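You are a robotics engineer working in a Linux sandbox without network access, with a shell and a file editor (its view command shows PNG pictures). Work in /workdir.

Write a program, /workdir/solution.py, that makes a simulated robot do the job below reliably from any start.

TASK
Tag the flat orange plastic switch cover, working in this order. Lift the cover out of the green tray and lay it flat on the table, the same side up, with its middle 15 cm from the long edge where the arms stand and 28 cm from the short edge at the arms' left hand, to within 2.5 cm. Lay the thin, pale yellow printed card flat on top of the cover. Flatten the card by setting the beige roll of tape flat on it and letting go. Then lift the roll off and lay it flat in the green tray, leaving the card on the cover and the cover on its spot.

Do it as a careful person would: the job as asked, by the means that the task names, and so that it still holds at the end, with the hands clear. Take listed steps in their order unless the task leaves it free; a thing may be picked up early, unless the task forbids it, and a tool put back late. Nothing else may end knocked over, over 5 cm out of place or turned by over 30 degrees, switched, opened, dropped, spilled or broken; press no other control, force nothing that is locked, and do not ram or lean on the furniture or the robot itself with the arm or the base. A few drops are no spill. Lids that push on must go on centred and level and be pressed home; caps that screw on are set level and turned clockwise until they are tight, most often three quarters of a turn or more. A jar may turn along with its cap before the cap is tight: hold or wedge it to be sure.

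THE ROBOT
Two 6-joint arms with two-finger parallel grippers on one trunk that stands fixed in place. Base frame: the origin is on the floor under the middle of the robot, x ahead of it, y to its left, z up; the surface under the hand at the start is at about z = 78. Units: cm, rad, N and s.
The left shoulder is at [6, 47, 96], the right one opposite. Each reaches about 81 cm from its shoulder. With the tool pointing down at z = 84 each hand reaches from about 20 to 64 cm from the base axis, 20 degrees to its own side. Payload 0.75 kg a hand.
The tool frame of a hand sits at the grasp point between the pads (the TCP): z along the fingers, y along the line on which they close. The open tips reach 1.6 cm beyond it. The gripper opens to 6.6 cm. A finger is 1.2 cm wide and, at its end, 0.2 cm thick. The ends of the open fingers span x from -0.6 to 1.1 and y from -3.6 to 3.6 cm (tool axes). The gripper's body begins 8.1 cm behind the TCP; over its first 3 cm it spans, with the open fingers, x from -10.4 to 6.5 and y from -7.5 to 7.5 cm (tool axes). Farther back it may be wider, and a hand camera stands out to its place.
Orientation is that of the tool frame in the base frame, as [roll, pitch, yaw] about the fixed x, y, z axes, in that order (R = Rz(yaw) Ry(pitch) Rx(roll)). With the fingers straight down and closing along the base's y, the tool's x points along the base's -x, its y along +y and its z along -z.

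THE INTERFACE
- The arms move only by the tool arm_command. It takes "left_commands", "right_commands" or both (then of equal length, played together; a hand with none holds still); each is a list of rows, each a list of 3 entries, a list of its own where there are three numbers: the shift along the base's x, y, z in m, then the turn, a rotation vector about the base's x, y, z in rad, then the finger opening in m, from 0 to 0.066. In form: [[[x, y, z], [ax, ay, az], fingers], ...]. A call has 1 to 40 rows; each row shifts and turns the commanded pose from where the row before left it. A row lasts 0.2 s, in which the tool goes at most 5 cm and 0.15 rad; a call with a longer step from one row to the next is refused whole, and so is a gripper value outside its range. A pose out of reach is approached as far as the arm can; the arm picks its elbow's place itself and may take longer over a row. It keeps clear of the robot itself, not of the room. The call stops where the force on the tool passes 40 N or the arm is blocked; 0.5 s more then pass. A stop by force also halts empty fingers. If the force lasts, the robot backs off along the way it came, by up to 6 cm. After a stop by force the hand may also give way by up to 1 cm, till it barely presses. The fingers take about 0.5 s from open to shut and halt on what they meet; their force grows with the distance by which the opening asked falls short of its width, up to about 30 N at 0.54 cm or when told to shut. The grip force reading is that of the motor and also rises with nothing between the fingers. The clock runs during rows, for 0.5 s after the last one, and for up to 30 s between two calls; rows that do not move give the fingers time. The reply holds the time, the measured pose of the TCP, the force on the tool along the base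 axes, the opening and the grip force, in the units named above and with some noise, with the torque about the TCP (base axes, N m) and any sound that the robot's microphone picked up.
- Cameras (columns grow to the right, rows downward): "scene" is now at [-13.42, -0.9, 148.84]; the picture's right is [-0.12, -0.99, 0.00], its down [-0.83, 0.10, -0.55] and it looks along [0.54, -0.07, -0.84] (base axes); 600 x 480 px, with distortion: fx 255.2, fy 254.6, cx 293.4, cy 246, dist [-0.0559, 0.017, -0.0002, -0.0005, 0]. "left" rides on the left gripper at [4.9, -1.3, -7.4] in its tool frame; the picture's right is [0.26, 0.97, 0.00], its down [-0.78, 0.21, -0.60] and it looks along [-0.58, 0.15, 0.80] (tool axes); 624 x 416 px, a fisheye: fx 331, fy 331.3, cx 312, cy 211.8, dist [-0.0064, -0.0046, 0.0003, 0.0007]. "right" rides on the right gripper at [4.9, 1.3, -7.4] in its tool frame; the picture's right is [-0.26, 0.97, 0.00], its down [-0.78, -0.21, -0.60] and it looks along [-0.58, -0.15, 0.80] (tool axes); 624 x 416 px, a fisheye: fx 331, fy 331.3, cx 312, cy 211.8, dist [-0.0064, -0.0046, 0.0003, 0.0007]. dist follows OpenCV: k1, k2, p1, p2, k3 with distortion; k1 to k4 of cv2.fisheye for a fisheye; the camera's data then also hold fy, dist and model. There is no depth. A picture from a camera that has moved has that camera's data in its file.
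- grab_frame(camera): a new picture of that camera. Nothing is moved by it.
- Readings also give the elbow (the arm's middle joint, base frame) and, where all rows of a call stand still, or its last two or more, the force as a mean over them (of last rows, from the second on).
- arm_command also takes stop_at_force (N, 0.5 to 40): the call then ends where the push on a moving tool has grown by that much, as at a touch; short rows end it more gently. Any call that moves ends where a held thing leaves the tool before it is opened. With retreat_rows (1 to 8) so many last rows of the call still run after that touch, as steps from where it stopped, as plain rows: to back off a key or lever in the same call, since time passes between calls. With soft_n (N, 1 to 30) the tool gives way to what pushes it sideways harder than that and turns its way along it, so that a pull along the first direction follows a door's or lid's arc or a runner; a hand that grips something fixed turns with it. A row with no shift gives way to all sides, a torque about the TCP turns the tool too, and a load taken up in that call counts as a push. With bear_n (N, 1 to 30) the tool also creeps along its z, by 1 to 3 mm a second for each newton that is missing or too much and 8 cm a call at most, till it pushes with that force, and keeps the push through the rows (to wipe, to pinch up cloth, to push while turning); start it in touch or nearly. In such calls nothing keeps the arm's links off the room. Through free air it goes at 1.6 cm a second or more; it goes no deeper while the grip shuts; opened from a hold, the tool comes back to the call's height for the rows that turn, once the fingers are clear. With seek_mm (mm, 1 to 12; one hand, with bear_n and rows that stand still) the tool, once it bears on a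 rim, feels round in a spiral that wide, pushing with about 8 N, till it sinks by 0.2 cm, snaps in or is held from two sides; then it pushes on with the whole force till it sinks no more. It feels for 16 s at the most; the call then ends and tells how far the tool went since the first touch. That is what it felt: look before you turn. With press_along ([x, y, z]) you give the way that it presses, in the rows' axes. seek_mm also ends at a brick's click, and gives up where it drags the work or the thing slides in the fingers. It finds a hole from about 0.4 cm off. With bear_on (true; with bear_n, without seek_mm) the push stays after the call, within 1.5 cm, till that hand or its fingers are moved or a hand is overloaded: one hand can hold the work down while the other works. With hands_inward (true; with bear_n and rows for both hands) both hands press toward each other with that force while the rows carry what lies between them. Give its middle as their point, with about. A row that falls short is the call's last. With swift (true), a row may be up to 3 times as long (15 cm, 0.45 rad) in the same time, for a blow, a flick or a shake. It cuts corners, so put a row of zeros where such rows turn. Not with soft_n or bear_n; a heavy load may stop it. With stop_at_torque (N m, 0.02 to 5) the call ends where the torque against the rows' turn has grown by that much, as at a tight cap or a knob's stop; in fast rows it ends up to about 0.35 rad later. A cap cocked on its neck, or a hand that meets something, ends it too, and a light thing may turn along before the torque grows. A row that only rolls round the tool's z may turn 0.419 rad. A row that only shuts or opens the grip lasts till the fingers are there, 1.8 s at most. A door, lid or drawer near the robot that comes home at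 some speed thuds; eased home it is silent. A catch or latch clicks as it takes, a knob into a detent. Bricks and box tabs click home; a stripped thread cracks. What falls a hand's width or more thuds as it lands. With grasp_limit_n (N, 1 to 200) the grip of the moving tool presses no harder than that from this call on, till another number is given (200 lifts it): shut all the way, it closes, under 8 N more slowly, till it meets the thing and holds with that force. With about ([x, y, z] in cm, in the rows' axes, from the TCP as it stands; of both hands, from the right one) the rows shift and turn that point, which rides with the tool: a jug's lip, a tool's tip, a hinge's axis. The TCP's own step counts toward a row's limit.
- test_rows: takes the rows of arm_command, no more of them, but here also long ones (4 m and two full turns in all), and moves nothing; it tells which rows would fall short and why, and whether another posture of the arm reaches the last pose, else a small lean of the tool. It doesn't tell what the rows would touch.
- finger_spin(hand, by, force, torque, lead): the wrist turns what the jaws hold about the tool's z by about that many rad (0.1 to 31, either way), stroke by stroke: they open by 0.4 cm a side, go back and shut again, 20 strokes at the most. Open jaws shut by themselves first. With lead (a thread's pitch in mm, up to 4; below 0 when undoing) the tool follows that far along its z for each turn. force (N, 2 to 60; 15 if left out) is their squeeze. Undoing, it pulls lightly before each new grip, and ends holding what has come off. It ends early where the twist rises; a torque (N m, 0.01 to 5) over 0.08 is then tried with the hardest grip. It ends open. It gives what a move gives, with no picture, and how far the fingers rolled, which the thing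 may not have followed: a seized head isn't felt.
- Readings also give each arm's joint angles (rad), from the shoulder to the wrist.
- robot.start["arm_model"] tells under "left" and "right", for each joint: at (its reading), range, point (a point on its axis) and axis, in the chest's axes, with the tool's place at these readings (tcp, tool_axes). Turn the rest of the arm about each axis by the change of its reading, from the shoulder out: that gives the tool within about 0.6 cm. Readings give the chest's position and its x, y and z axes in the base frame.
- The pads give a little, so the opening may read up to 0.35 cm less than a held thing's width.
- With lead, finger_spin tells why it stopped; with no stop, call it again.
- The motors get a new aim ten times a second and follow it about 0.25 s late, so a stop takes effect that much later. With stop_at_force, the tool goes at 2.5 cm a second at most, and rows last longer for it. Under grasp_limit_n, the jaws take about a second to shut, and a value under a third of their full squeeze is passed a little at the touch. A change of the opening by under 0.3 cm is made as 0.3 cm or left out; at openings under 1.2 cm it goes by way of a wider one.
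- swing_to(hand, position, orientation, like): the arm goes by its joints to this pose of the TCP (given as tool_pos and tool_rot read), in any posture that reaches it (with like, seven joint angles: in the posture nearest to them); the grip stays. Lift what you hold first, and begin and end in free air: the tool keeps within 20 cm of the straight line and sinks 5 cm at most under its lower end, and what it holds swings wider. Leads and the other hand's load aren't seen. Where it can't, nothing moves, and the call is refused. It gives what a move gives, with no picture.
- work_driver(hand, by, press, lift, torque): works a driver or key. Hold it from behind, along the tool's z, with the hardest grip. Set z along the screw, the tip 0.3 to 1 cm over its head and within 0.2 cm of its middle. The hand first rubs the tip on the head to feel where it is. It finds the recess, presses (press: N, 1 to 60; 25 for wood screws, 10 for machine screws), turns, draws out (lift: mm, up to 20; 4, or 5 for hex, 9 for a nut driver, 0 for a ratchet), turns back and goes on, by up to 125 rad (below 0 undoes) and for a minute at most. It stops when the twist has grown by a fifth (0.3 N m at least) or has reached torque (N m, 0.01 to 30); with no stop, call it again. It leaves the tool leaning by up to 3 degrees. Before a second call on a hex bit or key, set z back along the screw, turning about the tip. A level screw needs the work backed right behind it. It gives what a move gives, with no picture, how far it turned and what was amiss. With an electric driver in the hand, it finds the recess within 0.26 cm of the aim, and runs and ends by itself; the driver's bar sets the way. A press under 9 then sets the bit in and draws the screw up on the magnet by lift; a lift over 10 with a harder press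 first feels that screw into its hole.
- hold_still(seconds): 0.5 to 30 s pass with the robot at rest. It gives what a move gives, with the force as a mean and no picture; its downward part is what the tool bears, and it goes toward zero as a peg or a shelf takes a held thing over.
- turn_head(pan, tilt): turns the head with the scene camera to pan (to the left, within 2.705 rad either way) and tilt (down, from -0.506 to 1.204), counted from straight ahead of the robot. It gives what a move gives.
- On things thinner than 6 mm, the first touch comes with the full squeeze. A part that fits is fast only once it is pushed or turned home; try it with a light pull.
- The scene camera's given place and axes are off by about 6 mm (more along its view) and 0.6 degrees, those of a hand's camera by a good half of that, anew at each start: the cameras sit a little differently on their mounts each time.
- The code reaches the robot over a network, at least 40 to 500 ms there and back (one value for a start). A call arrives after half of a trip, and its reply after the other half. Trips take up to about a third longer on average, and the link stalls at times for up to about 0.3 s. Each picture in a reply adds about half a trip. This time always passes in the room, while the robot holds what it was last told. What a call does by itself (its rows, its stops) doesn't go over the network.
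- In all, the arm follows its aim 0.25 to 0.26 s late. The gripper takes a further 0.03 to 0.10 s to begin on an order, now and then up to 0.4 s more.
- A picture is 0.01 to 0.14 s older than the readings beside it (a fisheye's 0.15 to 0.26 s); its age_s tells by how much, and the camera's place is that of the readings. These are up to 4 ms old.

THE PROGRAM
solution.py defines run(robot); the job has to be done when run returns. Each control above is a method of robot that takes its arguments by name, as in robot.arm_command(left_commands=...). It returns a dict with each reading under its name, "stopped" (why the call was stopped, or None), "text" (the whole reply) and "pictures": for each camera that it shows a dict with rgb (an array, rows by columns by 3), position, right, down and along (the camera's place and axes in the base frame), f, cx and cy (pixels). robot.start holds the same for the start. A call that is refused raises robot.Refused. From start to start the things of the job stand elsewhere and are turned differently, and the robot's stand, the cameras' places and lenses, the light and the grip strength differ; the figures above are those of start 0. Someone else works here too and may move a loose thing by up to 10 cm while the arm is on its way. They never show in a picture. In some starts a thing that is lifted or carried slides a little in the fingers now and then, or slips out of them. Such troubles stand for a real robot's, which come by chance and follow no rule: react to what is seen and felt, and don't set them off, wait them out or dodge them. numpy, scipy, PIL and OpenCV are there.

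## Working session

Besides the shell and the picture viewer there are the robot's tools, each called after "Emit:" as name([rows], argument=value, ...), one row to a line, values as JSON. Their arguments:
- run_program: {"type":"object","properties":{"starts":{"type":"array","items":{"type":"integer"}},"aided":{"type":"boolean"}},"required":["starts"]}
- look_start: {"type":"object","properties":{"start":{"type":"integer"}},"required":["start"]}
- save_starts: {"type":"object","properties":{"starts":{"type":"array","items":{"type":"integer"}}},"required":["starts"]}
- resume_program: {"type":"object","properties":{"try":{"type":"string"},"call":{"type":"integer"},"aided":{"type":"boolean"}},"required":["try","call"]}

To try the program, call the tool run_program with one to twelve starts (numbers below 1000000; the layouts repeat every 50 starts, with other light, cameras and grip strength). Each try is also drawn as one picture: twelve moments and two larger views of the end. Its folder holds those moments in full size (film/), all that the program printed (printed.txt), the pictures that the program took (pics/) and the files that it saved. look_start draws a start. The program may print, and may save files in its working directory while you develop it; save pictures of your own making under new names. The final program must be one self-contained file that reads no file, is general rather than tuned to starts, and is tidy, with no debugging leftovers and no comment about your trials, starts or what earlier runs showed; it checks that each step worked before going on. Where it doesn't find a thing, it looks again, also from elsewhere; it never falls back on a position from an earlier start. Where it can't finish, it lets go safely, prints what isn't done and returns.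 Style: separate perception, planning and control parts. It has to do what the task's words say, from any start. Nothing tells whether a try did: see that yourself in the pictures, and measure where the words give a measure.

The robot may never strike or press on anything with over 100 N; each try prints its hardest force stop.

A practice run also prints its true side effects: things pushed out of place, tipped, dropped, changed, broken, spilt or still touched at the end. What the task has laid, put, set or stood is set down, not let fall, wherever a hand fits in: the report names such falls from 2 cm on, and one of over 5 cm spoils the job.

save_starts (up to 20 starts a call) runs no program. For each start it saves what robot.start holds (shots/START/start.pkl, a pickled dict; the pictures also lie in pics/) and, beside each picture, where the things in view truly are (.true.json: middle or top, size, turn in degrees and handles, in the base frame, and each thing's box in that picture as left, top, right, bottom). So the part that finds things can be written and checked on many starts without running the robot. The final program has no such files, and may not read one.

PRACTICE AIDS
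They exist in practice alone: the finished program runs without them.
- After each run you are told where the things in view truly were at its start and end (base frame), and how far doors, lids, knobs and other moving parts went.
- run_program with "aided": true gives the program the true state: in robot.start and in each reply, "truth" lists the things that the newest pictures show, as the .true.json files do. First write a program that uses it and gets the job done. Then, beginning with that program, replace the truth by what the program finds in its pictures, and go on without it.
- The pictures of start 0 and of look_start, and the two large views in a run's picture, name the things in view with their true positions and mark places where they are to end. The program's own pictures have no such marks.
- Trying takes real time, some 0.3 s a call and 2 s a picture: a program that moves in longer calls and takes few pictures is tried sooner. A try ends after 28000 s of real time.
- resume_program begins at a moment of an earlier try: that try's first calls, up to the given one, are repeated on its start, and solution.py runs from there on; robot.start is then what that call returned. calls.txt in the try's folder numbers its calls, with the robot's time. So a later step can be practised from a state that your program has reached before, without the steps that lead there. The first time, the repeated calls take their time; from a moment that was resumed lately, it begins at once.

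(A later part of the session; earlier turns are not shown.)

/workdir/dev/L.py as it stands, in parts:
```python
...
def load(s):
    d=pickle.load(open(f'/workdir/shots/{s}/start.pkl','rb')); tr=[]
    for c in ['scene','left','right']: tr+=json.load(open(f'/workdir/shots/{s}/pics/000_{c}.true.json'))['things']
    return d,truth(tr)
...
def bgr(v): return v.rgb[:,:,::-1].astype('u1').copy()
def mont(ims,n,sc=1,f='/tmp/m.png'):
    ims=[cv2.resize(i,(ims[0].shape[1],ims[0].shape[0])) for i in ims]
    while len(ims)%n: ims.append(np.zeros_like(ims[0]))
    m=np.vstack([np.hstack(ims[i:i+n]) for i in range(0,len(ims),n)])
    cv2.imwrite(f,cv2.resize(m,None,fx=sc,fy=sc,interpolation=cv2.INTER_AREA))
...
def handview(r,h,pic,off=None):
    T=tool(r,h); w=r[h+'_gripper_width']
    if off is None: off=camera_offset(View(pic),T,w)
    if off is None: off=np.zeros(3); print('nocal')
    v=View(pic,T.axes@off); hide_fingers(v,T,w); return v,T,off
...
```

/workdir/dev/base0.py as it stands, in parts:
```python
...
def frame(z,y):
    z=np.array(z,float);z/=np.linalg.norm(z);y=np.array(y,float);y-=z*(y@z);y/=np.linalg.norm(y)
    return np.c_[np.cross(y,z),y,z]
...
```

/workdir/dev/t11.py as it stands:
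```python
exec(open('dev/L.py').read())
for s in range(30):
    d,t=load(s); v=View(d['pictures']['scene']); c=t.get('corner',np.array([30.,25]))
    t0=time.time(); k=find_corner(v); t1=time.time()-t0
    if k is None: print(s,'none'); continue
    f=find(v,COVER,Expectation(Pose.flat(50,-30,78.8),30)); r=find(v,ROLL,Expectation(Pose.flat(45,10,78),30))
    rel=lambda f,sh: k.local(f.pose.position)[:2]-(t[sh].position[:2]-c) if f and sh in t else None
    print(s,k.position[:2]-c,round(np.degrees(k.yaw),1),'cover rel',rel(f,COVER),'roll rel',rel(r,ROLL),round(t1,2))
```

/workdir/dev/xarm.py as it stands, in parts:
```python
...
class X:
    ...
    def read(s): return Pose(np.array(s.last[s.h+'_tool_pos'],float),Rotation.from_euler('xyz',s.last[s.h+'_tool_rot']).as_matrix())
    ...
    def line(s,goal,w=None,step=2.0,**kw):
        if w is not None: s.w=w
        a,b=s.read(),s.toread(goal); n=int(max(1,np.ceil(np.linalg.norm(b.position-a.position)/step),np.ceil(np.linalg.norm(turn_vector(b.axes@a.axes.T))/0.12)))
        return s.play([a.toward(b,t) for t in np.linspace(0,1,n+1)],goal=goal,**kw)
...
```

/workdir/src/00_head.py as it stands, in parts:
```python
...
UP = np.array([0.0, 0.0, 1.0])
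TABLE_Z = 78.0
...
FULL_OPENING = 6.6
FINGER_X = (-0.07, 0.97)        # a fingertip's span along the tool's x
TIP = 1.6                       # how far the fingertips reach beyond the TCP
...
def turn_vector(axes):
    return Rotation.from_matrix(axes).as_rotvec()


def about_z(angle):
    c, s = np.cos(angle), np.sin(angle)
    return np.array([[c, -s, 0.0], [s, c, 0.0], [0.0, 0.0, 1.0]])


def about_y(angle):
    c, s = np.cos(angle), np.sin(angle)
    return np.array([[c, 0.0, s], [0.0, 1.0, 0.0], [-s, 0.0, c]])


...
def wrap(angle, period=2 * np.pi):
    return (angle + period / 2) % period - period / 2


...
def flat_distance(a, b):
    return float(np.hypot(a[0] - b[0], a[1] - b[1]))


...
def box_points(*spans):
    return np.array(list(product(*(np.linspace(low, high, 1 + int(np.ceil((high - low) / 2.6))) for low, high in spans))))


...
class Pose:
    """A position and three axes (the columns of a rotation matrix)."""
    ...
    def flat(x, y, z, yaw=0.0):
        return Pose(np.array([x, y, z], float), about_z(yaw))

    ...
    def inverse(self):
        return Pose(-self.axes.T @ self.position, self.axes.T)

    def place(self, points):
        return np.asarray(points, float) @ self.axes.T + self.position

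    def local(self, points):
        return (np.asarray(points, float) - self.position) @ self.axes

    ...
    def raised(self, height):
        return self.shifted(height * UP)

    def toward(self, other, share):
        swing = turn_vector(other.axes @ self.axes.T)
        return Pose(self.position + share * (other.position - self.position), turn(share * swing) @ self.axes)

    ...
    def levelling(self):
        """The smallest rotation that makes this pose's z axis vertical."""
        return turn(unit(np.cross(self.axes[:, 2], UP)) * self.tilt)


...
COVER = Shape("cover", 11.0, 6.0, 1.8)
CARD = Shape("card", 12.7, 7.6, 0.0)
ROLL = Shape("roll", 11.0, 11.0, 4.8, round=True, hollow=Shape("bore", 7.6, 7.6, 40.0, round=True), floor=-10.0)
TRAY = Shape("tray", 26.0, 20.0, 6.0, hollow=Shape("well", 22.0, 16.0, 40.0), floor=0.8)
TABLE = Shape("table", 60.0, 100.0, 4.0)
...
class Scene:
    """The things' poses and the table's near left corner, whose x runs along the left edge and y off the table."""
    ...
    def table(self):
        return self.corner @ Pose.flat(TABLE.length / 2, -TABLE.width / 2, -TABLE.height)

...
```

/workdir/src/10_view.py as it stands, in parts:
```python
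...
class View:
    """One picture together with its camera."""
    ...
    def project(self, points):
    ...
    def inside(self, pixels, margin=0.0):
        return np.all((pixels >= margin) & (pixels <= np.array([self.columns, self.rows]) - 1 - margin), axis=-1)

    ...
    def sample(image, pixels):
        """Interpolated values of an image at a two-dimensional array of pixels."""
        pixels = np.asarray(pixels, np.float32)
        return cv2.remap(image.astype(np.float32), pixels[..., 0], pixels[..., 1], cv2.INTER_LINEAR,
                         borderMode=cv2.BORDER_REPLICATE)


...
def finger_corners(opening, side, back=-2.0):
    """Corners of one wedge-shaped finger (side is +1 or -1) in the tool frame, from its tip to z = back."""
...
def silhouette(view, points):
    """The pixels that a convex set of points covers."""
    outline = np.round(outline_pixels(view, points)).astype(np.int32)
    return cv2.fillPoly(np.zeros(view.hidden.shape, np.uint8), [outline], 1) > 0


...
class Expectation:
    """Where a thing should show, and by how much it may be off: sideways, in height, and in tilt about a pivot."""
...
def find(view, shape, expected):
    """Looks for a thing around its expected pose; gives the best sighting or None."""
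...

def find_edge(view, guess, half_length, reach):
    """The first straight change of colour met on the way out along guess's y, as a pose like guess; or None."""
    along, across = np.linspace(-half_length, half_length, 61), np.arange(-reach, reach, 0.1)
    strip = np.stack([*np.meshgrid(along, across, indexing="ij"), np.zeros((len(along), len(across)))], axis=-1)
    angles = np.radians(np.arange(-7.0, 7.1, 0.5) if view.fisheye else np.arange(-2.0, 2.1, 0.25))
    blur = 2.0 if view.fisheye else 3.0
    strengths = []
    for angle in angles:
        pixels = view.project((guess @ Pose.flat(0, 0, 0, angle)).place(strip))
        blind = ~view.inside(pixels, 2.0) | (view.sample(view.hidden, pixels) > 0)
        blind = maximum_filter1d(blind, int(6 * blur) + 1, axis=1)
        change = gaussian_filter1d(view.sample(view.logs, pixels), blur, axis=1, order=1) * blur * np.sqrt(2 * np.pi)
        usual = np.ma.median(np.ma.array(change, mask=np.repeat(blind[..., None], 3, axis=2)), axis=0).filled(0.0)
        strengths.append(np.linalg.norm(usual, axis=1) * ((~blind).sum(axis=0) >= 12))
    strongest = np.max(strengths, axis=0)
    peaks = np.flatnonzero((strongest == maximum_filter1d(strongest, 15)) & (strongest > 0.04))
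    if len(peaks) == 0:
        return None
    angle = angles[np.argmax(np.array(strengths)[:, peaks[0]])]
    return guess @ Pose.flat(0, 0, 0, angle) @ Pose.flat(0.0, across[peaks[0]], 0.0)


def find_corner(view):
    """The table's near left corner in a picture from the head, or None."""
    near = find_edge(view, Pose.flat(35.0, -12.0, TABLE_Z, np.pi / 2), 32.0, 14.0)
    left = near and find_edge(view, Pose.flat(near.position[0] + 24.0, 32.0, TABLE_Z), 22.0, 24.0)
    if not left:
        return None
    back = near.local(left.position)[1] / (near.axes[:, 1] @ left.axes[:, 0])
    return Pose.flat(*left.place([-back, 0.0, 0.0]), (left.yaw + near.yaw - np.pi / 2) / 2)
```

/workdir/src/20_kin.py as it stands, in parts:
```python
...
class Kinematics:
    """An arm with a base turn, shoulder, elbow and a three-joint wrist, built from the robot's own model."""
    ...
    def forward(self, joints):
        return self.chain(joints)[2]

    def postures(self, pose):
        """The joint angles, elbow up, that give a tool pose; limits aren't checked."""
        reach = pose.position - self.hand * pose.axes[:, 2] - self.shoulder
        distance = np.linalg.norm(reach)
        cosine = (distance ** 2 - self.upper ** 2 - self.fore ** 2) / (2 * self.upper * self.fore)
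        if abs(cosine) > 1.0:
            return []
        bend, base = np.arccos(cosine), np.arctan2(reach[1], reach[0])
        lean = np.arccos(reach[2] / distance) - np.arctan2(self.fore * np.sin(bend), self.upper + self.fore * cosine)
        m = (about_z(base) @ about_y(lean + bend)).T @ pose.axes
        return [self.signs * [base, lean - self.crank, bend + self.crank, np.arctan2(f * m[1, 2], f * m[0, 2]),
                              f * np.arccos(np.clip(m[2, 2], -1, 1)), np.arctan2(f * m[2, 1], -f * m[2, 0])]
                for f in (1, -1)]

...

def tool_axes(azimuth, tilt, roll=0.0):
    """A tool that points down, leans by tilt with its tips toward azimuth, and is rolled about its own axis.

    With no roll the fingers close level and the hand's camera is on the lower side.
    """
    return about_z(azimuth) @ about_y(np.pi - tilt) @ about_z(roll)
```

```bash
cd /workdir; cat > dev/t12.py <<'E'
exec(open('dev/L.py').read())
def prof(view, guess, half_length, reach,pct):
    along, across = np.linspace(-half_length, half_length, 61), np.arange(-reach, reach, 0.1)
    strip = np.stack([*np.meshgrid(along, across, indexing="ij"), np.zeros((len(along), len(across)))], axis=-1)
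    angles = np.radians(np.arange(-2.0, 2.1, 0.5)); blur=3.0
    S=[]
    for angle in angles:
        pixels = view.project((guess @ Pose.flat(0, 0, 0, angle)).place(strip))
        blind = ~view.inside(pixels, 2.0) | (view.sample(view.hidden, pixels) > 0)
        blind = maximum_filter1d(blind, int(6 * blur) + 1, axis=1)
        ch = gaussian_filter1d(view.sample(view.logs, pixels), blur, axis=1, order=1) * blur * np.sqrt(2 * np.pi)
        ch=np.ma.array(ch, mask=np.repeat(blind[..., None], 3, axis=2))
        usual = np.ma.median(ch, axis=0).filled(0.0)
        if pct: 
            n=np.linalg.norm(usual,axis=1); spread=np.ma.median(np.ma.sqrt(((ch-usual)**2).sum(axis=2)),axis=0).filled(1.0)
            S.append((n-spread)*((~blind).sum(axis=0) >= 20))
        else: S.append(np.linalg.norm(usual, axis=1) * ((~blind).sum(axis=0) >= 20))
    return across,np.max(S,axis=0)
ims=[]
for s in [0,1,3,4,8,11,14,17,22,26]:
    d,t=load(s); v=View(d['pictures']['scene']); c=t['corner']
    for g,h,r,tv in ((Pose.flat(35.0, -12.0, TABLE_Z, np.pi / 2), 32.0, 14.0,35-c[0]),(Pose.flat(c[0]+24, 32.0, TABLE_Z), 22.0, 24.0,c[1]-32)):
        im=np.full((180,480,3),255,'u1')
        cv2.line(im,(int((tv+r)*10),0),(int((tv+r)*10),180),(0,200,0)); cv2.line(im,(0,160-20),(480,160-20),(200,200,200))
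        for pct,col in ((0,(255,0,0)),(1,(0,0,255))):
            a,p=prof(v,g,h,r,pct); cv2.polylines(im,[np.c_[np.arange(len(p)),160-p*400].astype('i4')],False,col)
        cv2.putText(im,str(s),(3,16),0,0.55,(0,0,0),1); ims.append(im)
mont(ims,4,0.9)
E
python3 dev/t12.py
```

```text
(no output)
```

View /tmp/m.png

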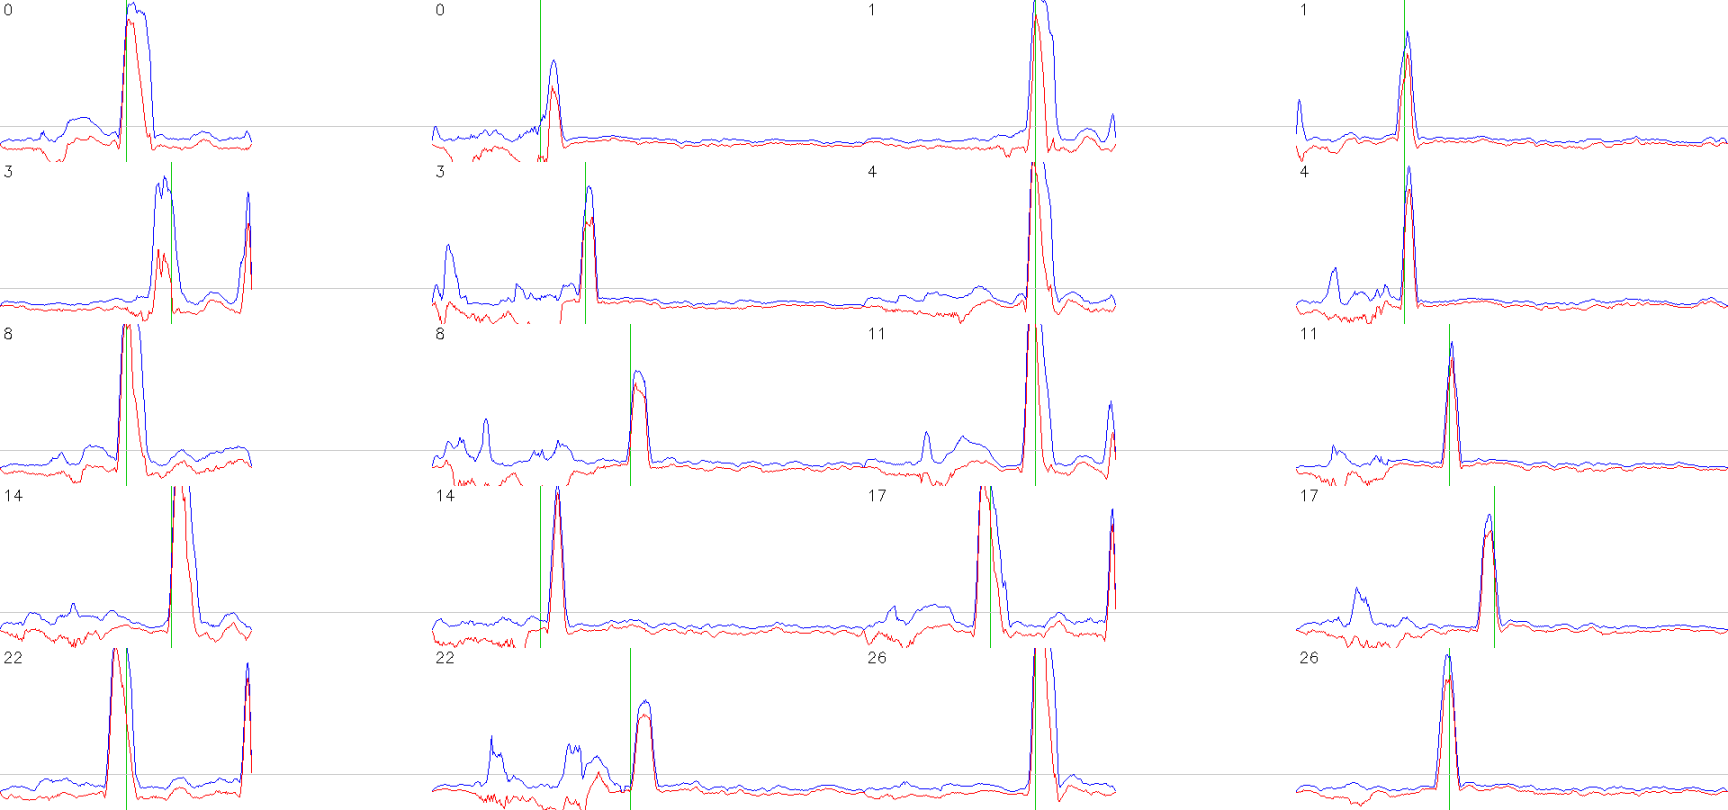

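```bash
cd /workdir; python3 - <<'E'
v=open('src/10_view.py').read()
a=v.index('        change = gaussian_filter1d(view.sample'); b=v.index('    if len(peaks) == 0:')
v=v[:a]+'''        change = gaussian_filter1d(view.sample(view.logs, pixels), blur, axis=1, order=1) * blur * np.sqrt(2 * np.pi)
        change = np.ma.array(change, mask=np.repeat(blind[..., None], 3, axis=2))
        usual = np.ma.median(change, axis=0).filled(0.0)
        scatter = np.ma.median(np.ma.sqrt(((change - usual) ** 2).sum(axis=2)), axis=0).filled(0.0)
        strengths.append((np.linalg.norm(usual, axis=1) - scatter) * ((~blind).sum(axis=0) >= 15))
    strongest = np.max(strengths, axis=0)
    peaks = np.flatnonzero((strongest == maximum_filter1d(strongest, 25))
                           & (strongest > max(0.04, 0.25 * strongest.max())))
'''+v[b:]
open('src/10_view.py','w').write(v)
E
python3 dev/t11.py
```

```text
0 [-0.05  1.6 ] -0.2 cover rel [ 0.41 -0.55] roll rel [ 0.59 -0.17] 0.25
1 [ 0.14 -0.01] 0.3 cover rel [-0.3   0.32] roll rel [-0.1   0.19] 0.24
2 [-0.17  1.19] 0.0 cover rel [ 0.25 -0.45] roll rel [0.01 0.04] 0.22
3 [1.06 0.41] -0.4 cover rel [0.24 0.24] roll rel [-0.02  0.06] 0.25
4 [0.48 0.29] 0.1 cover rel [-0.11  0.09] roll rel [0.01 0.2 ] 0.23
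5 [0.26 0.3 ] 0.0 cover rel [ 0.42 -0.62] roll rel [ 0.17 -0.  ] 0.22
6 [-1.16 -0.31] 0.4 cover rel [0.42 0.11] roll rel [0.08 0.24] 0.3
7 [-0.46 -0.1 ] -0.6 cover rel [0.55 0.23] roll rel [-0.22  0.14] 0.27
8 [0.67 1.32] -1.4 cover rel [ 1.21 -0.35] roll rel [ 0.4  -0.21] 0.28
9 [0.26 0.  ] -0.1 cover rel [ 0.28 -0.6 ] roll rel [ 0.17 -0.03] 0.27
10 [-1.2  -0.89] -0.2 cover rel [ 2.54 -0.54] roll rel [1.63 0.02] 0.24
11 [0.34 0.09] 0.2 cover rel [ 0.47 -0.32] roll rel [0.28 0.11] 0.27
12 [0.2 0. ] -0.1 cover rel [ 0.96 -0.3 ] roll rel [0.35 0.  ] 0.26
13 [-0.62 -0.19] -0.5 cover rel [0.33 0.42] roll rel [0.24 0.17] 0.29
14 [-0.45  2.11] -0.4 cover rel [ 0.34 -0.67] roll rel [ 0.28 -0.31] 0.29
15 [-0.78  0.11] 0.0 cover rel [ 1.13 -0.94] roll rel [ 0.38 -0.28] 0.31
16 [1.03 0.4 ] -0.2 cover rel [ 0.42 -0.75] roll rel [ 0.1  -0.14] 0.31
17 [ 1.16 -0.71] 0.0 cover rel [ 0.27 -0.3 ] roll rel [0.04 0.18] 0.27
18 [0.4  1.28] 0.6 cover rel [-0.13 -0.32] roll rel [ 0.11 -0.02] 0.27
19 [-0.14  0.2 ] -0.1 cover rel [0.23 0.12] roll rel [0.01 0.07] 0.3
20 [0.13 1.2 ] -0.6 cover rel [ 0.55 -0.21] roll rel [0.05 0.01] 0.3
21 [ 1.02 -0.19] -0.9 cover rel [ 1.22 -0.76] roll rel [ 0.31 -0.03] 0.27
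22 [ 1.37 -3.92] 0.4 cover rel [0.28 4.62] roll rel [0.1  5.21] 0.26
23 [-1.38  0.31] -0.1 cover rel [0.43 0.71] roll rel [0.23 0.12] 0.25
24 [0.77 0.99] 0.3 cover rel [-0.35 -0.05] roll rel [0.14 0.04] 0.26
25 [-0.49  0.69] -1.3 cover rel [0.6  0.13] roll rel [-0.19 -0.01] 0.25
26 [-0.2  -0.31] 0.4 cover rel [ 0.21 -0.97] roll rel [ 0.33 -0.14] 0.26
27 [0.3 1.1] -0.6 cover rel [ 0.32 -0.38] roll rel [ 0.21 -0.06] 0.24
28 [0.55 0.41] -1.0 cover rel [ 0.94 -0.85] roll rel [ 0.32 -0.23] 0.28
29 [ 0.88 -8.37] -0.9 cover rel [1.61 8.05] roll rel [0.48 9.15] 0.32
```

```bash
cd /workdir; python3 - <<'E'
v=open('src/10_view.py').read()
a=v.index('def find_edge'); b=v.index('def find_corner')
v=v[:a]+'''def find_edge(view, guess, half_length, reach):
    """The first straight change of colour met on the way out along guess's y, as a pose like guess; or None."""
    along, across = np.linspace(-half_length, half_length, 61), np.arange(-reach, reach, 0.1)
    strip = np.stack([*np.meshgrid(along, across, indexing="ij"), np.zeros((len(along), len(across)))], axis=-1)
    angles = np.radians(np.arange(-7.0, 7.1, 0.5) if view.fisheye else np.arange(-2.0, 2.1, 0.25))
    blur = 2.5
    strengths = []
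    for angle in angles:
        pixels = view.project((guess @ Pose.flat(0, 0, 0, angle)).place(strip))
        seen = ~maximum_filter1d(~view.inside(pixels, 2.0) | (view.sample(view.hidden, pixels) > 0), 15, axis=1)
        slopes = gaussian_filter1d(view.sample(view.logs, pixels), blur, axis=1, order=1)
        changes = np.sort(np.where(seen, np.linalg.norm(slopes, axis=2) * blur * np.sqrt(2 * np.pi), np.inf), axis=0)
        count = seen.sum(axis=0)
        strengths.append(np.where(count >= 18, changes[count // 4, np.arange(len(across))], 0.0))
    strengths = np.array(strengths)
    threshold = max(0.06, 0.4 * strengths.max())
    if strengths.max() <= threshold:
        return None
    onset = np.argmax(strengths.max(axis=0) > threshold)
    best = np.argmax(strengths[:, onset:onset + 25].max(axis=1))
    peak = np.argmax((strengths[best] > threshold) & (strengths[best] == maximum_filter1d(strengths[best], 5)))
    return guess @ Pose.flat(0, 0, 0, angles[best]) @ Pose.flat(0.0, across[peak], 0.0)


'''+v[b:]
v=v.replace('Pose.flat(35.0, -12.0, TABLE_Z, np.pi / 2), 32.0, 14.0','Pose.flat(36.0, -12.0, TABLE_Z, np.pi / 2), 32.0, 11.0')
v=v.replace('Pose.flat(near.position[0] + 24.0, 32.0, TABLE_Z), 22.0, 24.0','Pose.flat(near.position[0] + 28.0, 32.0, TABLE_Z), 26.0, 22.0')
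open('src/10_view.py','w').write(v)
E
python3 dev/t11.py
cat > dev/t13.py <<'E'
exec(open('dev/L.py').read())
ims=[]
for s in range(30):
    d,t=load(s)
    if 'corner' not in t: continue
    v,T,off=handview(d,'left',d['pictures']['left'])
    f=find(v,CARD,Expectation(t[CARD],12,0.6,0.1,T.position))
    r=find(v,ROLL,Expectation(t[ROLL],12,0.6,0.1,T.position))
    sh,f=(CARD,f) if f else (ROLL,r)
    if not f: print(s,'nothing'); continue
    p=f.pose; Lv=p.levelling()
    g=Pose(p.position+Lv.T@[0,t['corner'][1]-t[sh].position[1]+1.0,0],Lv.T)
    v.hidden|=silhouette(v,p.place(sh.corners))
    e=find_edge(v,g,18,4)
    print(s,sh.name,None if e is None else (round(-e.local(p.position)[1]-(t['corner'][1]-t[sh].position[1]),2),round(np.degrees((g.inverse()@e).yaw),1)))
    im=bgr(v)
    if e is not None: cv2.polylines(im,[v.project(e.place(np.c_[np.linspace(-18,18,30),np.zeros((30,2))])).astype('i4')],False,(255,0,255))
    ims.append(im)
mont(ims[:20],5,0.55)
E
python3 dev/t13.py
```

```text
0 [ 0.   -8.98] -0.4 cover rel [ 0.41 10.07] roll rel [ 0.48 10.44] 0.12
1 [0.48 0.03] -0.4 cover rel [0.   0.45] roll rel [-0.26  0.21] 0.15
2 [ -0.4 -12.5] 0.0 cover rel [ 0.48 13.24] roll rel [ 0.25 13.73] 0.14
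3 [ 0.8  -5.48] 1.0 cover rel [-0.71  5.85] roll rel [0.1  5.81] 0.14
4 [0.34 0.36] 0.1 cover rel [0.03 0.02] roll rel [0.15 0.13] 0.12
5 [0.26 0.44] -0.4 cover rel [ 0.78 -0.65] roll rel [ 0.28 -0.07] 0.12
6 [-1.16 -0.25] 0.4 cover rel [0.42 0.04] roll rel [0.08 0.18] 0.11
7 [-0.4  -0.08] -0.7 cover rel [0.6  0.24] roll rel [-0.26  0.16] 0.11
8 [ 0.4  -8.13] 0.5 cover rel [-0.43  8.59] roll rel [0.25 8.86] 0.16
9 [0.26 0.  ] -0.1 cover rel [ 0.28 -0.6 ] roll rel [ 0.17 -0.03] 0.14
10 [ 0.18 -0.9 ] -0.1 cover rel [ 1.03 -0.57] roll rel [0.23 0.  ] 0.14
11 [0.34 0.3 ] 0.1 cover rel [ 0.59 -0.48] roll rel [ 0.32 -0.06] 0.13
12 [0.2  0.02] -0.1 cover rel [ 0.96 -0.32] roll rel [ 0.35 -0.02] 0.14
13 [-2.44 -0.12] 0.4 cover rel [1.31 0.04] roll rel [ 1.8  -0.06] 0.13
14 [-0.4   2.02] -0.4 cover rel [ 0.3  -0.58] roll rel [ 0.23 -0.22] 0.12
15 [-0.78 -0.15] 0.5 cover rel [ 0.64 -0.86] roll rel [ 0.25 -0.12] 0.11
16 [0.86 0.28] 0.0 cover rel [ 0.34 -0.72] roll rel [ 0.21 -0.05] 0.12
17 [ 0.98 -0.6 ] -0.1 cover rel [ 0.57 -0.37] roll rel [0.26 0.09] 0.14
18 [0.4  1.42] -0.1 cover rel [ 0.59 -0.2 ] roll rel [0.2  0.09] 0.13
19 [-0.3   0.41] -0.6 cover rel [0.9  0.05] roll rel [ 0.29 -0.06] 0.13
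20 [0.2  1.18] -0.6 cover rel [ 0.48 -0.19] roll rel [-0.02  0.03] 0.12
21 [ 1.02 -0.38] -0.4 cover rel [ 0.73 -0.74] roll rel [0.23 0.05] 0.13
22 [ 1.2  -7.28] 1.0 cover rel [-0.05  7.78] roll rel [0.23 8.49] 0.14
23 [-1.35 -7.75] 0.4 cover rel [-0.03  8.56] roll rel [0.14 8.13] 0.12
24 [0.7  1.06] 0.2 cover rel [-0.29 -0.12] roll rel [ 0.2  -0.03] 0.12
25 [-1.04  0.48] -0.1 cover rel [-0.02  0.05] roll rel [0.07 0.04] 0.12
26 [-0.04 -0.27] 0.3 cover rel [ 0.17 -0.97] roll rel [ 0.21 -0.13] 0.12
27 [0.3  1.02] -0.5 cover rel [ 0.19 -0.33] roll rel [0.17 0.01] 0.12
28 [0.39 0.1 ] -0.4 cover rel [ 0.49 -0.77] roll rel [ 0.32 -0.02] 0.13
29 [1.   0.66] 0.2 cover rel [ 0.52 -1.23] roll rel [0.27 0.01] 0.14
0 card (np.float64(-0.2), np.float64(-1.0))
1 card (np.float64(-0.3), np.float64(-1.0))
2 card (np.float64(-0.32), np.float64(3.5))
3 card (np.float64(-0.43), np.float64(5.0))
4 card (np.float64(-0.31), np.float64(3.0))
5 card (np.float64(-0.21), np.float64(2.5))
6 card (np.float64(-0.41), np.float64(-3.0))
7 card (np.float64(-0.23), np.float64(-4.5))
8 card (np.float64(-0.4), np.float64(-1.5))
9 card (np.float64(-0.31), np.float64(2.5))
10 card (np.float64(-0.31), np.float64(-2.5))
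11 card (np.float64(-0.3), np.float64(-0.5))
12 card (np.float64(-0.31), np.float64(-3.0))
13 card (np.float64(-0.31), np.float64(-2.5))
14 card (np.float64(-0.2), np.float64(-1.0))
15 card (np.float64(-0.2), np.float64(1.5))
16 card (np.float64(-0.3), np.float64(0.5))
17 card (np.float64(-0.3), np.float64(0.5))
18 card (np.float64(-0.2), np.float64(1.0))
20 card (np.float64(-0.24), np.float64(-5.0))
21 card (np.float64(-0.31), np.float64(-3.5))
22 card (np.float64(-0.33), np.float64(-5.0))
23 card (np.float64(-0.22), np.float64(-3.0))
24 card (np.float64(-0.31), np.float64(2.0))
25 card (np.float64(-0.31), np.float64(-2.0))
26 card (np.float64(-0.21), np.float64(2.5))
27 card (np.float64(-0.3), np.float64(1.0))
28 card (np.float64(-0.3), np.float64(0.0))
29 card (np.float64(-0.22), np.float64(-4.0))
```

View /tmp/m.png

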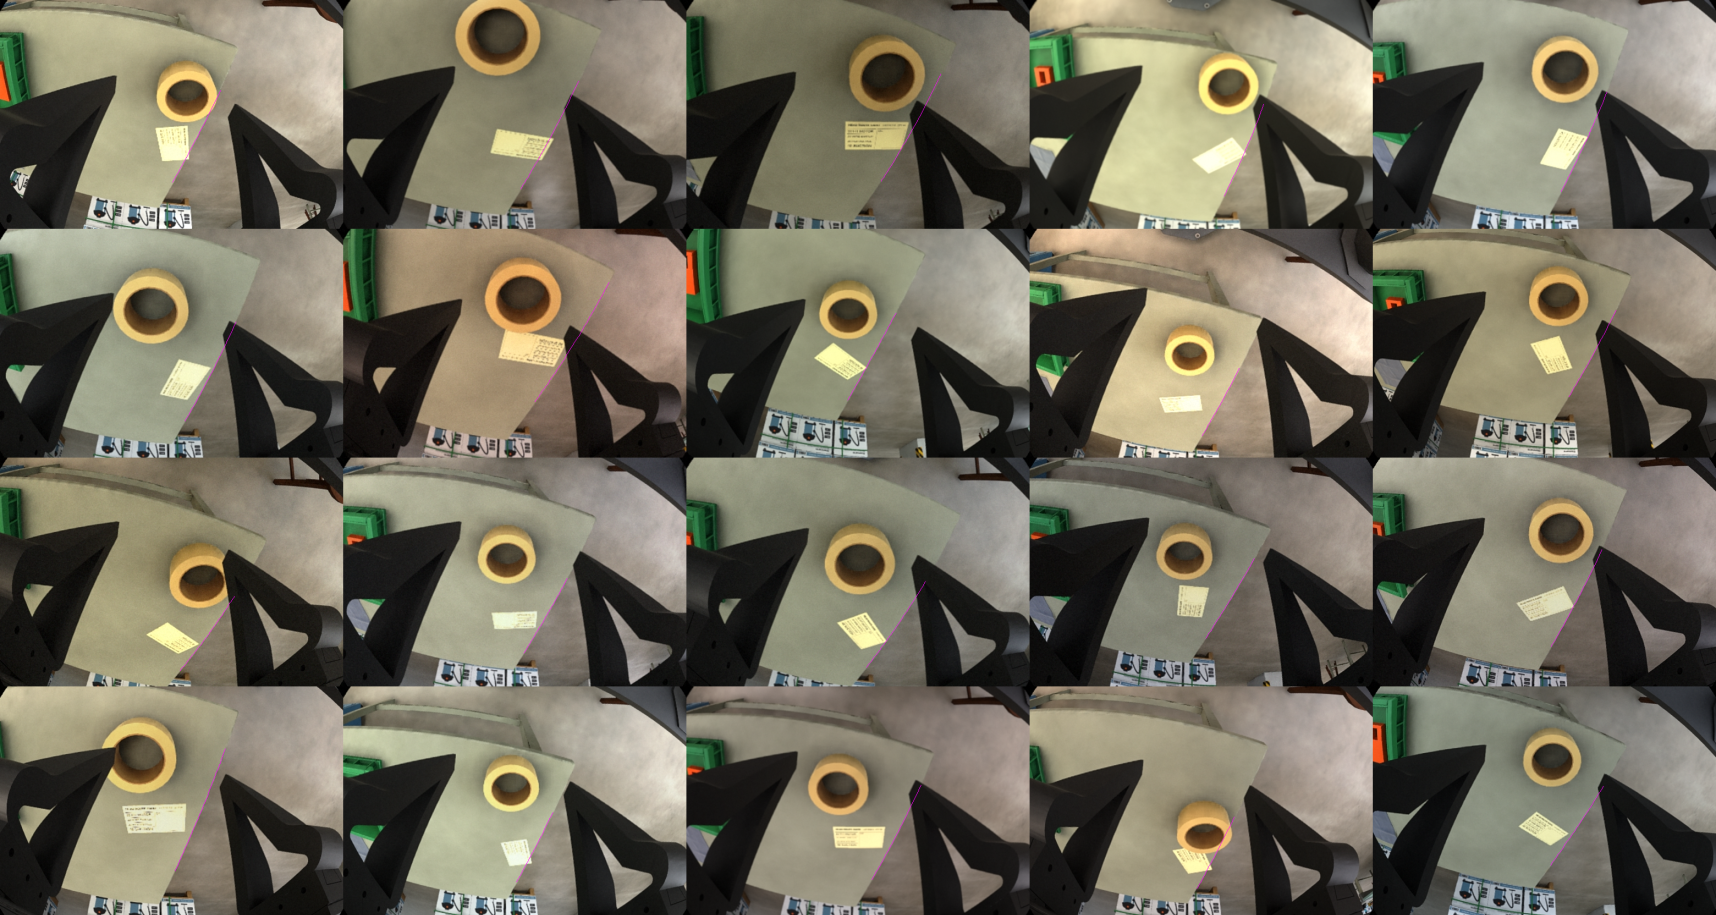

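```bash
cd /workdir; python3 - <<'E'
v=open('src/10_view.py').read()
v=v.replace("np.where(count >= 18, ","np.where(count >= (18 if view.fisheye else 40), ")
v=v.replace('''    return guess @ Pose.flat(0, 0, 0, angles[best]) @ Pose.flat(0.0, across[peak], 0.0)''','''    peak = min(peak, np.argmax(strengths[best] > 0.7 * threshold) + 7)
    return guess @ Pose.flat(0, 0, 0, angles[best]) @ Pose.flat(0.0, across[peak], 0.0)''')
v=v.rstrip('\n')+'''


def find_lying(view, shape, scene):
    """A thing's pose, wherever it lies on the table, in the tray or on the cover; or None."""
    sighting = find(view, shape, Expectation(scene.corner @ Pose.flat(25.0, -35.0, 0.0), 50.0))
    if sighting is not None:
        position = sighting.pose.position
        _, height = scene.support(shape, position + (view.camera.position - position) * 0.02)
        if height > TABLE_Z:
            sighting = find(view, shape, Expectation(Pose.flat(*position[:2], height, sighting.pose.yaw), 5.0))
    return sighting and Pose.flat(*sighting.pose.position, sighting.pose.yaw)


def read_scene(picture):
    """The table and those things that a picture from the head shows, or None if the table isn't found."""
    view = View(picture)
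    corner = find_corner(view)
    if corner is None:
        return None
    scene = Scene(corner, {})
    view.hidden |= ~silhouette(view, corner.place(box_points((-1.5, TABLE.length), (-85.0, 9.0), (0.0, 8.0))))
    return scene, view


@dataclass
class Bias:
    """How a hand truly lies compared with its readings: leaning about the TCP, and a little higher."""
    lean: np.ndarray
    rise: float

    def true(self, reading):
        return Pose(reading.position + self.rise * UP, self.lean @ reading.axes)

    def reading(self, pose):
        return Pose(pose.position - self.rise * UP, self.lean.T @ pose.axes)

'''
open('src/10_view.py','w').write(v)

k=open('src/20_kin.py').read()
a=k.index('    def postures(self, pose):'); b=k.index('def tool_axes')
k=k[:a]+'''    def posture(self, pose, wrist):
        """The joint angles that give a tool pose with the elbow up and the wrist bent down (+1) or up (-1); or None."""
        reach = pose.position - self.hand * pose.axes[:, 2] - self.shoulder
        distance = np.linalg.norm(reach)
        cosine = (distance ** 2 - self.upper ** 2 - self.fore ** 2) / (2 * self.upper * self.fore)
        if abs(cosine) > 1.0:
            return None
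        bend, base = np.arccos(cosine), np.arctan2(reach[1], reach[0])
        lean = np.arccos(reach[2] / distance) - np.arctan2(self.fore * np.sin(bend), self.upper + self.fore * cosine)
        m = wrist * (about_z(base) @ about_y(lean + bend)).T @ pose.axes
        joints = self.signs * [base, lean - self.crank, bend + self.crank, np.arctan2(m[1, 2], m[0, 2]),
                               wrist * np.arccos(np.clip(wrist * m[2, 2], -1, 1)), np.arctan2(m[2, 1], -m[2, 0])]
        return joints if np.all((joints > self.limits[:, 0]) & (joints < self.limits[:, 1])) else None

    def room(self, joints):
        """How far the joints are from their ends, from a stretched elbow and from a straight wrist (weighted rad)."""
        ends = np.minimum(joints - self.limits[:, 0], self.limits[:, 1] - joints) * [1, 1, 1, 0.3, 0.5, 0.3]
        return min(ends.min(), 0.5 * (joints[2] - 0.7), 0.5 * (abs(joints[4]) - 0.2))


'''+k[b:]
k=k.rstrip('\n')+'''


def at_finger(point, axes, back=0.0):
    """The tool pose that puts the spot between the fingers, so far back from their tips, at a point."""
    return Pose(np.asarray(point, float) - axes @ [np.mean(FINGER_X), 0.0, TIP - back], axes)

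'''
open('src/20_kin.py','w').write(k)
E
cat > src/25_plan.py <<'E'

HAND_BODY = np.vstack([box_points((-2.5, 2.5), (-7.5, 7.5), (-9.5, -7.5)),        # the fingers' rail
                       box_points((-10.8, -6.0), (-2.3, 2.3), (-13.5, -9.8)),     # the bracket
                       box_points((3.5, 6.5), (-2.6, 2.6), (-9.5, -7.0)),         # the camera
                       box_points((-2.6, 2.6), (-2.6, 2.6), (-22.0, -11.0))])     # the motor and the wrist
WRIST_DOWN, WRIST_UP = 1, -1
CARD_OVERLAP = 1.7              # how far the fingers reach onto the card
CARD_INSIDE = 1.3               # how far the card's middle stays inside the table's edge, at the least
CARD_OVERHANG = 3.4             # how far the card should stand out over that edge


def hand_points(opening):
    """Points on the hand (tool frame), and the gap that each needs, which grows away from the fingertips."""
    fingers = [finger_corners(opening, side, back)[2:] for side in (-1, 1) for back in (0.4, -0.8, -2.0, -4.0)]
    tips = [finger_corners(opening, side)[:2] for side in (-1, 1)]
    points = np.vstack(tips + fingers + [HAND_BODY])
    return points, 0.1 + 0.08 * np.minimum(np.hypot(points[:, 0], points[:, 2] - TIP), 15.0)


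class Surroundings:
    """What a hand and its load have to keep clear of. Things that aren't being worked on get a wider berth."""

    def __init__(self, scene, without=(), close=()):
        self.things = [(shape, pose, 0.0 if shape in close or shape is TRAY else 0.7)
                       for shape, pose in scene.poses.items() if shape not in without]
        self.table = scene.table

    def from_things(self, points):
        gaps = [shape.distance(pose.local(points)) - berth for shape, pose, berth in self.things]
        return np.min(gaps + [np.full(len(points), 99.0)], axis=0)

    def from_all(self, points):
        return np.minimum(self.from_things(points), TABLE.distance(self.table.local(points)))


@dataclass
class Choice:
    """One way to do something, with its cost."""
    cost: float
    pose: Pose = None
    then: object = None


def cheapest(choices):
    return min(choices, key=lambda choice: choice.cost, default=Choice(np.inf))


class ArmPlanner:
    """Judges tool poses and finds paths for one arm. All poses are true ones; the bias turns them into readings."""

    def __init__(self, start, side):
        self.side = side
        self.model = Kinematics(start, side)
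        self.bias = Bias(np.eye(3), 0.0)
        self.hands = {}

    def posture(self, pose, wrist=WRIST_DOWN):
        return self.model.posture(self.bias.reading(pose), wrist)

    def gaps(self, pose, opening, around):
        if opening not in self.hands:
            self.hands[opening] = hand_points(opening)
        points, needed = self.hands[opening]
        return around.from_all(pose.place(points)) - needed

    def cost(self, pose, opening, around, wrist=WRIST_DOWN):
        """How awkward a tool pose is; infinite where it's out of reach or the hand would touch something."""
        joints = self.posture(pose, wrist)
        if joints is None or self.model.room(joints) < 0.0:
            return np.inf
        gaps = self.gaps(pose, opening, around)
        if gaps.min() < 0.0:
            return np.inf
        return (5.0 * np.exp(-self.model.room(joints) / 0.06) + 3.0 * np.exp(-gaps[12:].min() / 0.6)
                + 2.0 * np.exp(-gaps[-len(HAND_BODY):].min() / 1.2) + 0.1 * abs(joints[5]) + 0.1 * abs(joints[3]))

    def swing(self, start, goal, opening, around):
        """A path of joint angles between two postures, arched as far as needed to keep the hand clear."""
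        shares = np.linspace(0.0, 1.0, 21)[:, None]
        best, best_gap = None, -np.inf
        for arch in (0.0, 0.08, 0.16, 0.25, 0.35, 0.5):
            path = start + shares * (goal - start)
            path[:, 1] -= arch * np.minimum(1.0, 5.0 * np.minimum(shares, 1.0 - shares))[:, 0]
            gaps = [self.gaps(self.bias.true(self.model.forward(joints)), opening, around).min() for joints in path]
            gap = min(gaps[1:-1]) - min(gaps[0] - 0.3, gaps[-1] - 0.3, 3.0)
            if gap > best_gap:
                best, best_gap = path, gap
            if gap >= 0.0:
                break
        return best

    def carry(self, start, goal, load, around, wrist=WRIST_DOWN):
        """Tool poses from above start to above goal that keep the hand and its load (points) low but clear; or None."""
        count = 2 + int(max(flat_distance(start.position, goal.position) / 2.0,
                            np.linalg.norm(turn_vector(goal.axes @ start.axes.T)) / 0.1))
        poses = [start.toward(goal, share) for share in np.linspace(0.0, 1.0, count)]

        def clear(pose):
            return around.from_all(pose.place(load)).min() > 1.8 and self.gaps(pose, 3.0, around).min() > 1.2

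        lifts = [next((lift for lift in np.arange(0.0, 18.0) if clear(pose.raised(lift))), 18.0) for pose in poses]
        path = [pose.raised(lift) for pose, lift in zip(poses, maximum_filter1d(lifts, 3))]
        postures = [self.posture(pose, wrist) for pose in path]
        if any(joints is None for joints in postures) or np.abs(np.diff(postures, axis=0)).max() > 0.7:
            return None
        return path


def grips(shape):
    """Ways to hold the cover (across its width) or the roll (by its wall): cost and tool pose in the thing's frame."""
    for tilt, roll in product(np.radians([0, 10, 20, 28, 35, 42]), (0.0, np.pi)):
        axes, cost = tool_axes(0.0, tilt, roll), 6.0 * tilt ** 3
        if shape is COVER:
            yield Choice(cost, at_finger([0.0, 0.0, 1.15], axes, back=0.7))
        else:
            for side in (-1, 1):
                wall = side * (ROLL.width + ROLL.hollow.width) / 4
                yield Choice(cost, at_finger([0.0, wall, ROLL.height - 1.2], axes, back=1.3))


def grip_opening(shape):
    return FULL_OPENING if shape is COVER else 4.4


def same_poses(shape, pose):
    """The poses in which a thing looks as it does in the given one."""
    return [pose @ Pose.flat(0, 0, 0, yaw) for yaw in np.arange(0.0, 2 * np.pi, np.pi / (12 if shape.round else 1))]


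def pick_choices(planner, scene, shape, grip):
    around = Surroundings(scene, without=[COVER] if shape is COVER else [CARD], close=[shape, COVER])
    opening = grip_opening(shape)
    for pose in same_poses(shape, scene.poses[shape]):
        tool = pose @ grip
        if planner.posture(tool.raised(8.0)) is not None:
            yield Choice(planner.cost(tool, opening, around), pose)


def place_choices(planner, scene, shape, grip, position, yaw=None):
    """The poses in which a thing held by a grip can be set down at a position; a given yaw is preferred."""
    support = scene.support(shape, position)[0]
    around = Surroundings(scene, without=[shape, CARD] if support is COVER else [shape], close=[support])
    for turned in np.arange(0.0, 2 * np.pi, np.pi / 12):
        pose = Pose.flat(*position, turned)
        gap = around.from_things(pose.place(shape.skeleton) + 0.3 * UP).min() if support is TABLE else 9.0
        if gap > 0.3:
            yield Choice(planner.cost(pose @ grip, grip_opening(shape), around) + 3.0 * np.exp(-gap)
                         + (0.0 if yaw is None else 1.5 * np.sin(turned - yaw) ** 2), pose)


@dataclass
class Leg:
    """One arm takes a thing by a grip and sets it down at a position."""
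    side: str
    grip: Pose
    pick: Pose
    place: Pose


def plan_leg(planner, scene, shape, position, yaw=None):
    """The cheapest way for one arm to bring a thing to a position."""
    best = Choice(np.inf)
    for grip in sorted(grips(shape), key=lambda choice: choice.cost):
        if grip.cost >= best.cost:
            break
        picks = [c for c in pick_choices(planner, scene, shape, grip.pose) if c.cost < np.inf]
        places = picks and [c for c in place_choices(planner, scene, shape, grip.pose, position, yaw) if c.cost < np.inf]
        for pick, place in product(picks, places):
            turned = wrap(place.pose.yaw - pick.pose.yaw)
            cost = grip.cost + pick.cost + place.cost + 0.3 * abs(turned)
            if cost < best.cost and abs(turned) < 2.0:
                wrists = [planner.posture(choice.pose @ grip.pose)[3:] for choice in (pick, place)]
                if np.abs(wrists[1] - wrists[0]).max() < 2.8:
                    best = Choice(cost, then=Leg(planner.side, grip.pose, pick.pose, place.pose))
    return best


def plan_transfer(planners, scene, shape, position, yaw=None):
    """The first leg of the cheapest way to bring a thing to a position, if need be by way of the other arm."""
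    best = cheapest(plan_leg(planner, scene, shape, position, yaw) for planner in planners)
    relay_cost = 5.0
    giver, taker = sorted(planners, key=lambda p: flat_distance(p.model.shoulder, scene.poses[shape].position))
    for inward, y in product((8.0, 15.0), (0.0, -5.0, 5.0, -10.0, 10.0)):
        relay = np.array([scene.corner.position[0] + inward, y, TABLE_Z])
        if best.cost < relay_cost + 2.0 or scene.support(shape, relay)[0] is not TABLE:
            continue
        first = plan_leg(giver, scene, shape, relay)
        if first.cost + relay_cost < best.cost:
            later = Scene(scene.corner, {**scene.poses, shape: first.then.place})
            cost = first.cost + relay_cost + plan_leg(taker, later, shape, position, yaw).cost
            best = min(best, Choice(cost, then=first.then), key=lambda choice: choice.cost)
    return best.then

E
cat > dev/t14.py <<'E'
exec(open('dev/L.py').read())
def scene_of(s):
    d,t=load(s); c=t.pop('corner',np.array([30.,25])); t[TRAY]=Pose.flat(*t[TRAY].position[:2],78)
    return d,Scene(Pose.flat(*c,78),t)
def desc(P,leg):
    p=P[leg.side]; a=leg.pick@leg.grip; b=leg.place@leg.grip
    return f"{leg.side[0]} tilt{np.degrees(np.arccos(-a.axes[2,2])):.0f}{'lo' if leg.grip.axes[0,0]<0 else 'hi'} yaw{np.degrees(wrap(leg.pick.yaw)):.0f}->{np.degrees(leg.place.yaw):.0f} room{p.model.room(p.posture(a)):.2f},{p.model.room(p.posture(b)):.2f}"
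if __name__=='__main__':
  for s in range(30):
    d,sc=scene_of(s); P={h:ArmPlanner(d,h) for h in ('left','right')}; out=[]; t0=time.time()
    for shape,goal,yaw in ((COVER,sc.spot,sc.poses[CARD].yaw+0.8),(ROLL,sc.spot+1.8*UP,None),(ROLL,sc.poses[TRAY].position+0.8*UP,None)):
        for i in range(3):
            leg=plan_transfer(P.values(),sc,shape,goal,yaw)
            if leg is None: out.append('NONE'); break
            sc.poses[shape]=leg.place; ok=flat_distance(leg.place.position,goal)<0.1
            out.append(desc(P,leg)+('' if ok else f' RELAY{leg.place.position[:2]}'))
            if ok: break
        if shape is COVER: sc.poses[CARD]=sc.poses[COVER].raised(1.8)
    print(s,sc.corner.position[:2],' | '.join(out),round(time.time()-t0,1))
E
python3 dev/t14.py
```

```text
0 [35. 20.] r tilt10lo yaw0->60 room0.29,0.14 | l tilt42lo yaw-96->-75 room0.29,0.12 | r tilt10lo yaw60->60 room0.18,0.31 0.4
1 [30. 20.] r tilt0hi yaw-180->135 room0.32,0.17 | r tilt10lo yaw22->30 room0.22,0.30 | r tilt10lo yaw60->60 room0.30,0.24 0.6
2 [30. 25.] r tilt10lo yaw0->0 room0.26,0.10 | l tilt20lo yaw-103->-90 room0.26,0.15 | r tilt10lo yaw90->90 room0.22,0.31 0.6
3 [30. 25.] r tilt10lo yaw0->15 room0.21,0.13 | l tilt20lo yaw-103->-90 room0.23,0.15 | r tilt10lo yaw90->90 room0.22,0.26 0.6
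4 [30. 20.] r tilt10lo yaw0->30 room0.28,0.28 | r tilt28lo yaw83->90 room0.15,0.26 | r tilt10lo yaw60->60 room0.30,0.30 0.6
5 [30. 25.] r tilt20lo yaw0->45 room0.14,0.27 | l tilt20lo yaw-89->-90 room0.25,0.15 | r tilt10lo yaw90->90 room0.22,0.31 0.5
6 [30. 25.] r tilt10lo yaw0->15 room0.25,0.13 | l tilt20lo yaw-96->-90 room0.24,0.15 | r tilt10lo yaw90->90 room0.22,0.29 0.6
7 [30. 25.] r tilt10lo yaw0->75 room0.25,0.14 | l tilt20lo yaw-85->-90 room0.26,0.15 | r tilt10lo yaw90->90 room0.22,0.29 0.5
8 [35. 30.] r tilt28lo yaw0->30 room0.08,0.09 | l tilt20lo yaw-74->-75 room0.22,0.17 | r tilt28lo yaw75->75 room0.14,0.24 0.4
9 [30. 25.] r tilt10lo yaw0->60 room0.28,0.15 | l tilt20lo yaw-92->-90 room0.22,0.15 | r tilt10lo yaw90->90 room0.22,0.33 0.6
10 [35. 30.] r tilt28lo yaw0->60 room0.09,0.11 | l tilt20lo yaw-79->-75 room0.21,0.17 | r tilt28lo yaw75->75 room0.14,0.23 0.4
11 [30. 25.] r tilt20lo yaw0->45 room0.17,0.27 | l tilt20lo yaw-97->-90 room0.28,0.15 | r tilt10lo yaw90->90 room0.22,0.34 0.5
12 [30. 25.] r tilt10lo yaw0->90 room0.32,0.11 | l tilt20lo yaw-95->-90 room0.28,0.15 | r tilt10lo yaw90->90 room0.22,0.37 0.5
13 [35. 20.] r tilt20lo yaw0->45 room0.17,0.27 | r tilt20lo yaw31->30 room0.14,0.29 | r tilt10lo yaw60->60 room0.18,0.32 0.5
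14 [30. 20.] r tilt10lo yaw0->0 room0.29,0.25 | r tilt28lo yaw83->90 room0.11,0.26 | r tilt10lo yaw60->60 room0.30,0.31 0.5
15 [30. 20.] r tilt0hi yaw-180->165 room0.38,0.16 | r tilt20lo yaw30->30 room0.16,0.26 | r tilt10lo yaw60->60 room0.30,0.28 0.6
16 [35. 25.] r tilt20lo yaw0->60 room0.21,0.15 | l tilt28lo yaw-103->-75 room0.28,0.11 | r tilt20lo yaw75->75 room0.19,0.31 0.5
17 [35. 30.] r tilt28lo yaw0->45 room0.15,0.12 | l tilt20lo yaw-10->-15 room0.22,0.17 | r tilt28lo yaw75->75 room0.14,0.25 0.9
18 [35. 25.] r tilt20lo yaw0->60 room0.21,0.15 | l tilt28lo yaw-82->-75 room0.29,0.11 | r tilt20lo yaw75->75 room0.19,0.31 0.4
19 [30. 25.] r tilt10lo yaw0->15 room0.22,0.13 | l tilt20lo yaw-95->-90 room0.24,0.15 | r tilt10lo yaw90->90 room0.22,0.29 0.6
20 [30. 25.] r tilt10hi yaw-180->90 room0.45,0.14 | l tilt20lo yaw-91->-90 room0.22,0.15 | r tilt10lo yaw90->90 room0.22,0.29 0.6
21 [30. 25.] r tilt10lo yaw0->0 room0.27,0.10 | l tilt20lo yaw-97->-90 room0.27,0.15 | r tilt10lo yaw90->90 room0.22,0.33 0.5
22 [35. 30.] r tilt28lo yaw0->45 room0.15,0.12 | l tilt20lo yaw-89->-90 room0.23,0.16 | r tilt28lo yaw75->75 room0.14,0.25 0.4
23 [35. 30.] r tilt28lo yaw0->30 room0.18,0.09 | l tilt20lo yaw-99->-90 room0.25,0.16 | r tilt28lo yaw75->75 room0.14,0.30 0.4
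24 [30. 25.] r tilt10lo yaw0->75 room0.30,0.14 | r tilt20lo yaw33->30 room0.21,0.30 | r tilt10lo yaw90->90 room0.22,0.36 0.5
25 [35. 40.] r tilt20lo yaw0->45 room0.24,0.08 RELAY[43.  5.] | l tilt10lo yaw-135->-60 room0.14,0.24 | l tilt10lo yaw-36->-30 room0.26,0.25 | l tilt10lo yaw-0->0 room0.30,0.20 RELAY[43.  0.] | r tilt10lo yaw90->90 room0.19,0.36 3.1
26 [30. 25.] r tilt10lo yaw0->0 room0.28,0.10 | l tilt20lo yaw-13->-15 room0.27,0.15 | r tilt10lo yaw90->90 room0.22,0.34 0.4
27 [35. 25.] r tilt20lo yaw0->30 room0.13,0.15 | r tilt28lo yaw34->30 room0.16,0.24 | r tilt20lo yaw75->75 room0.19,0.27 0.5
28 [30. 25.] r tilt10lo yaw0->60 room0.29,0.15 | l tilt20lo yaw-93->-90 room0.24,0.15 | r tilt10lo yaw90->90 room0.22,0.34 0.5
29 [30. 25.] r tilt10lo yaw0->45 room0.21,0.15 | l tilt20lo yaw-99->-90 room0.21,0.15 | r tilt10lo yaw90->90 room0.22,0.26 0.6
```

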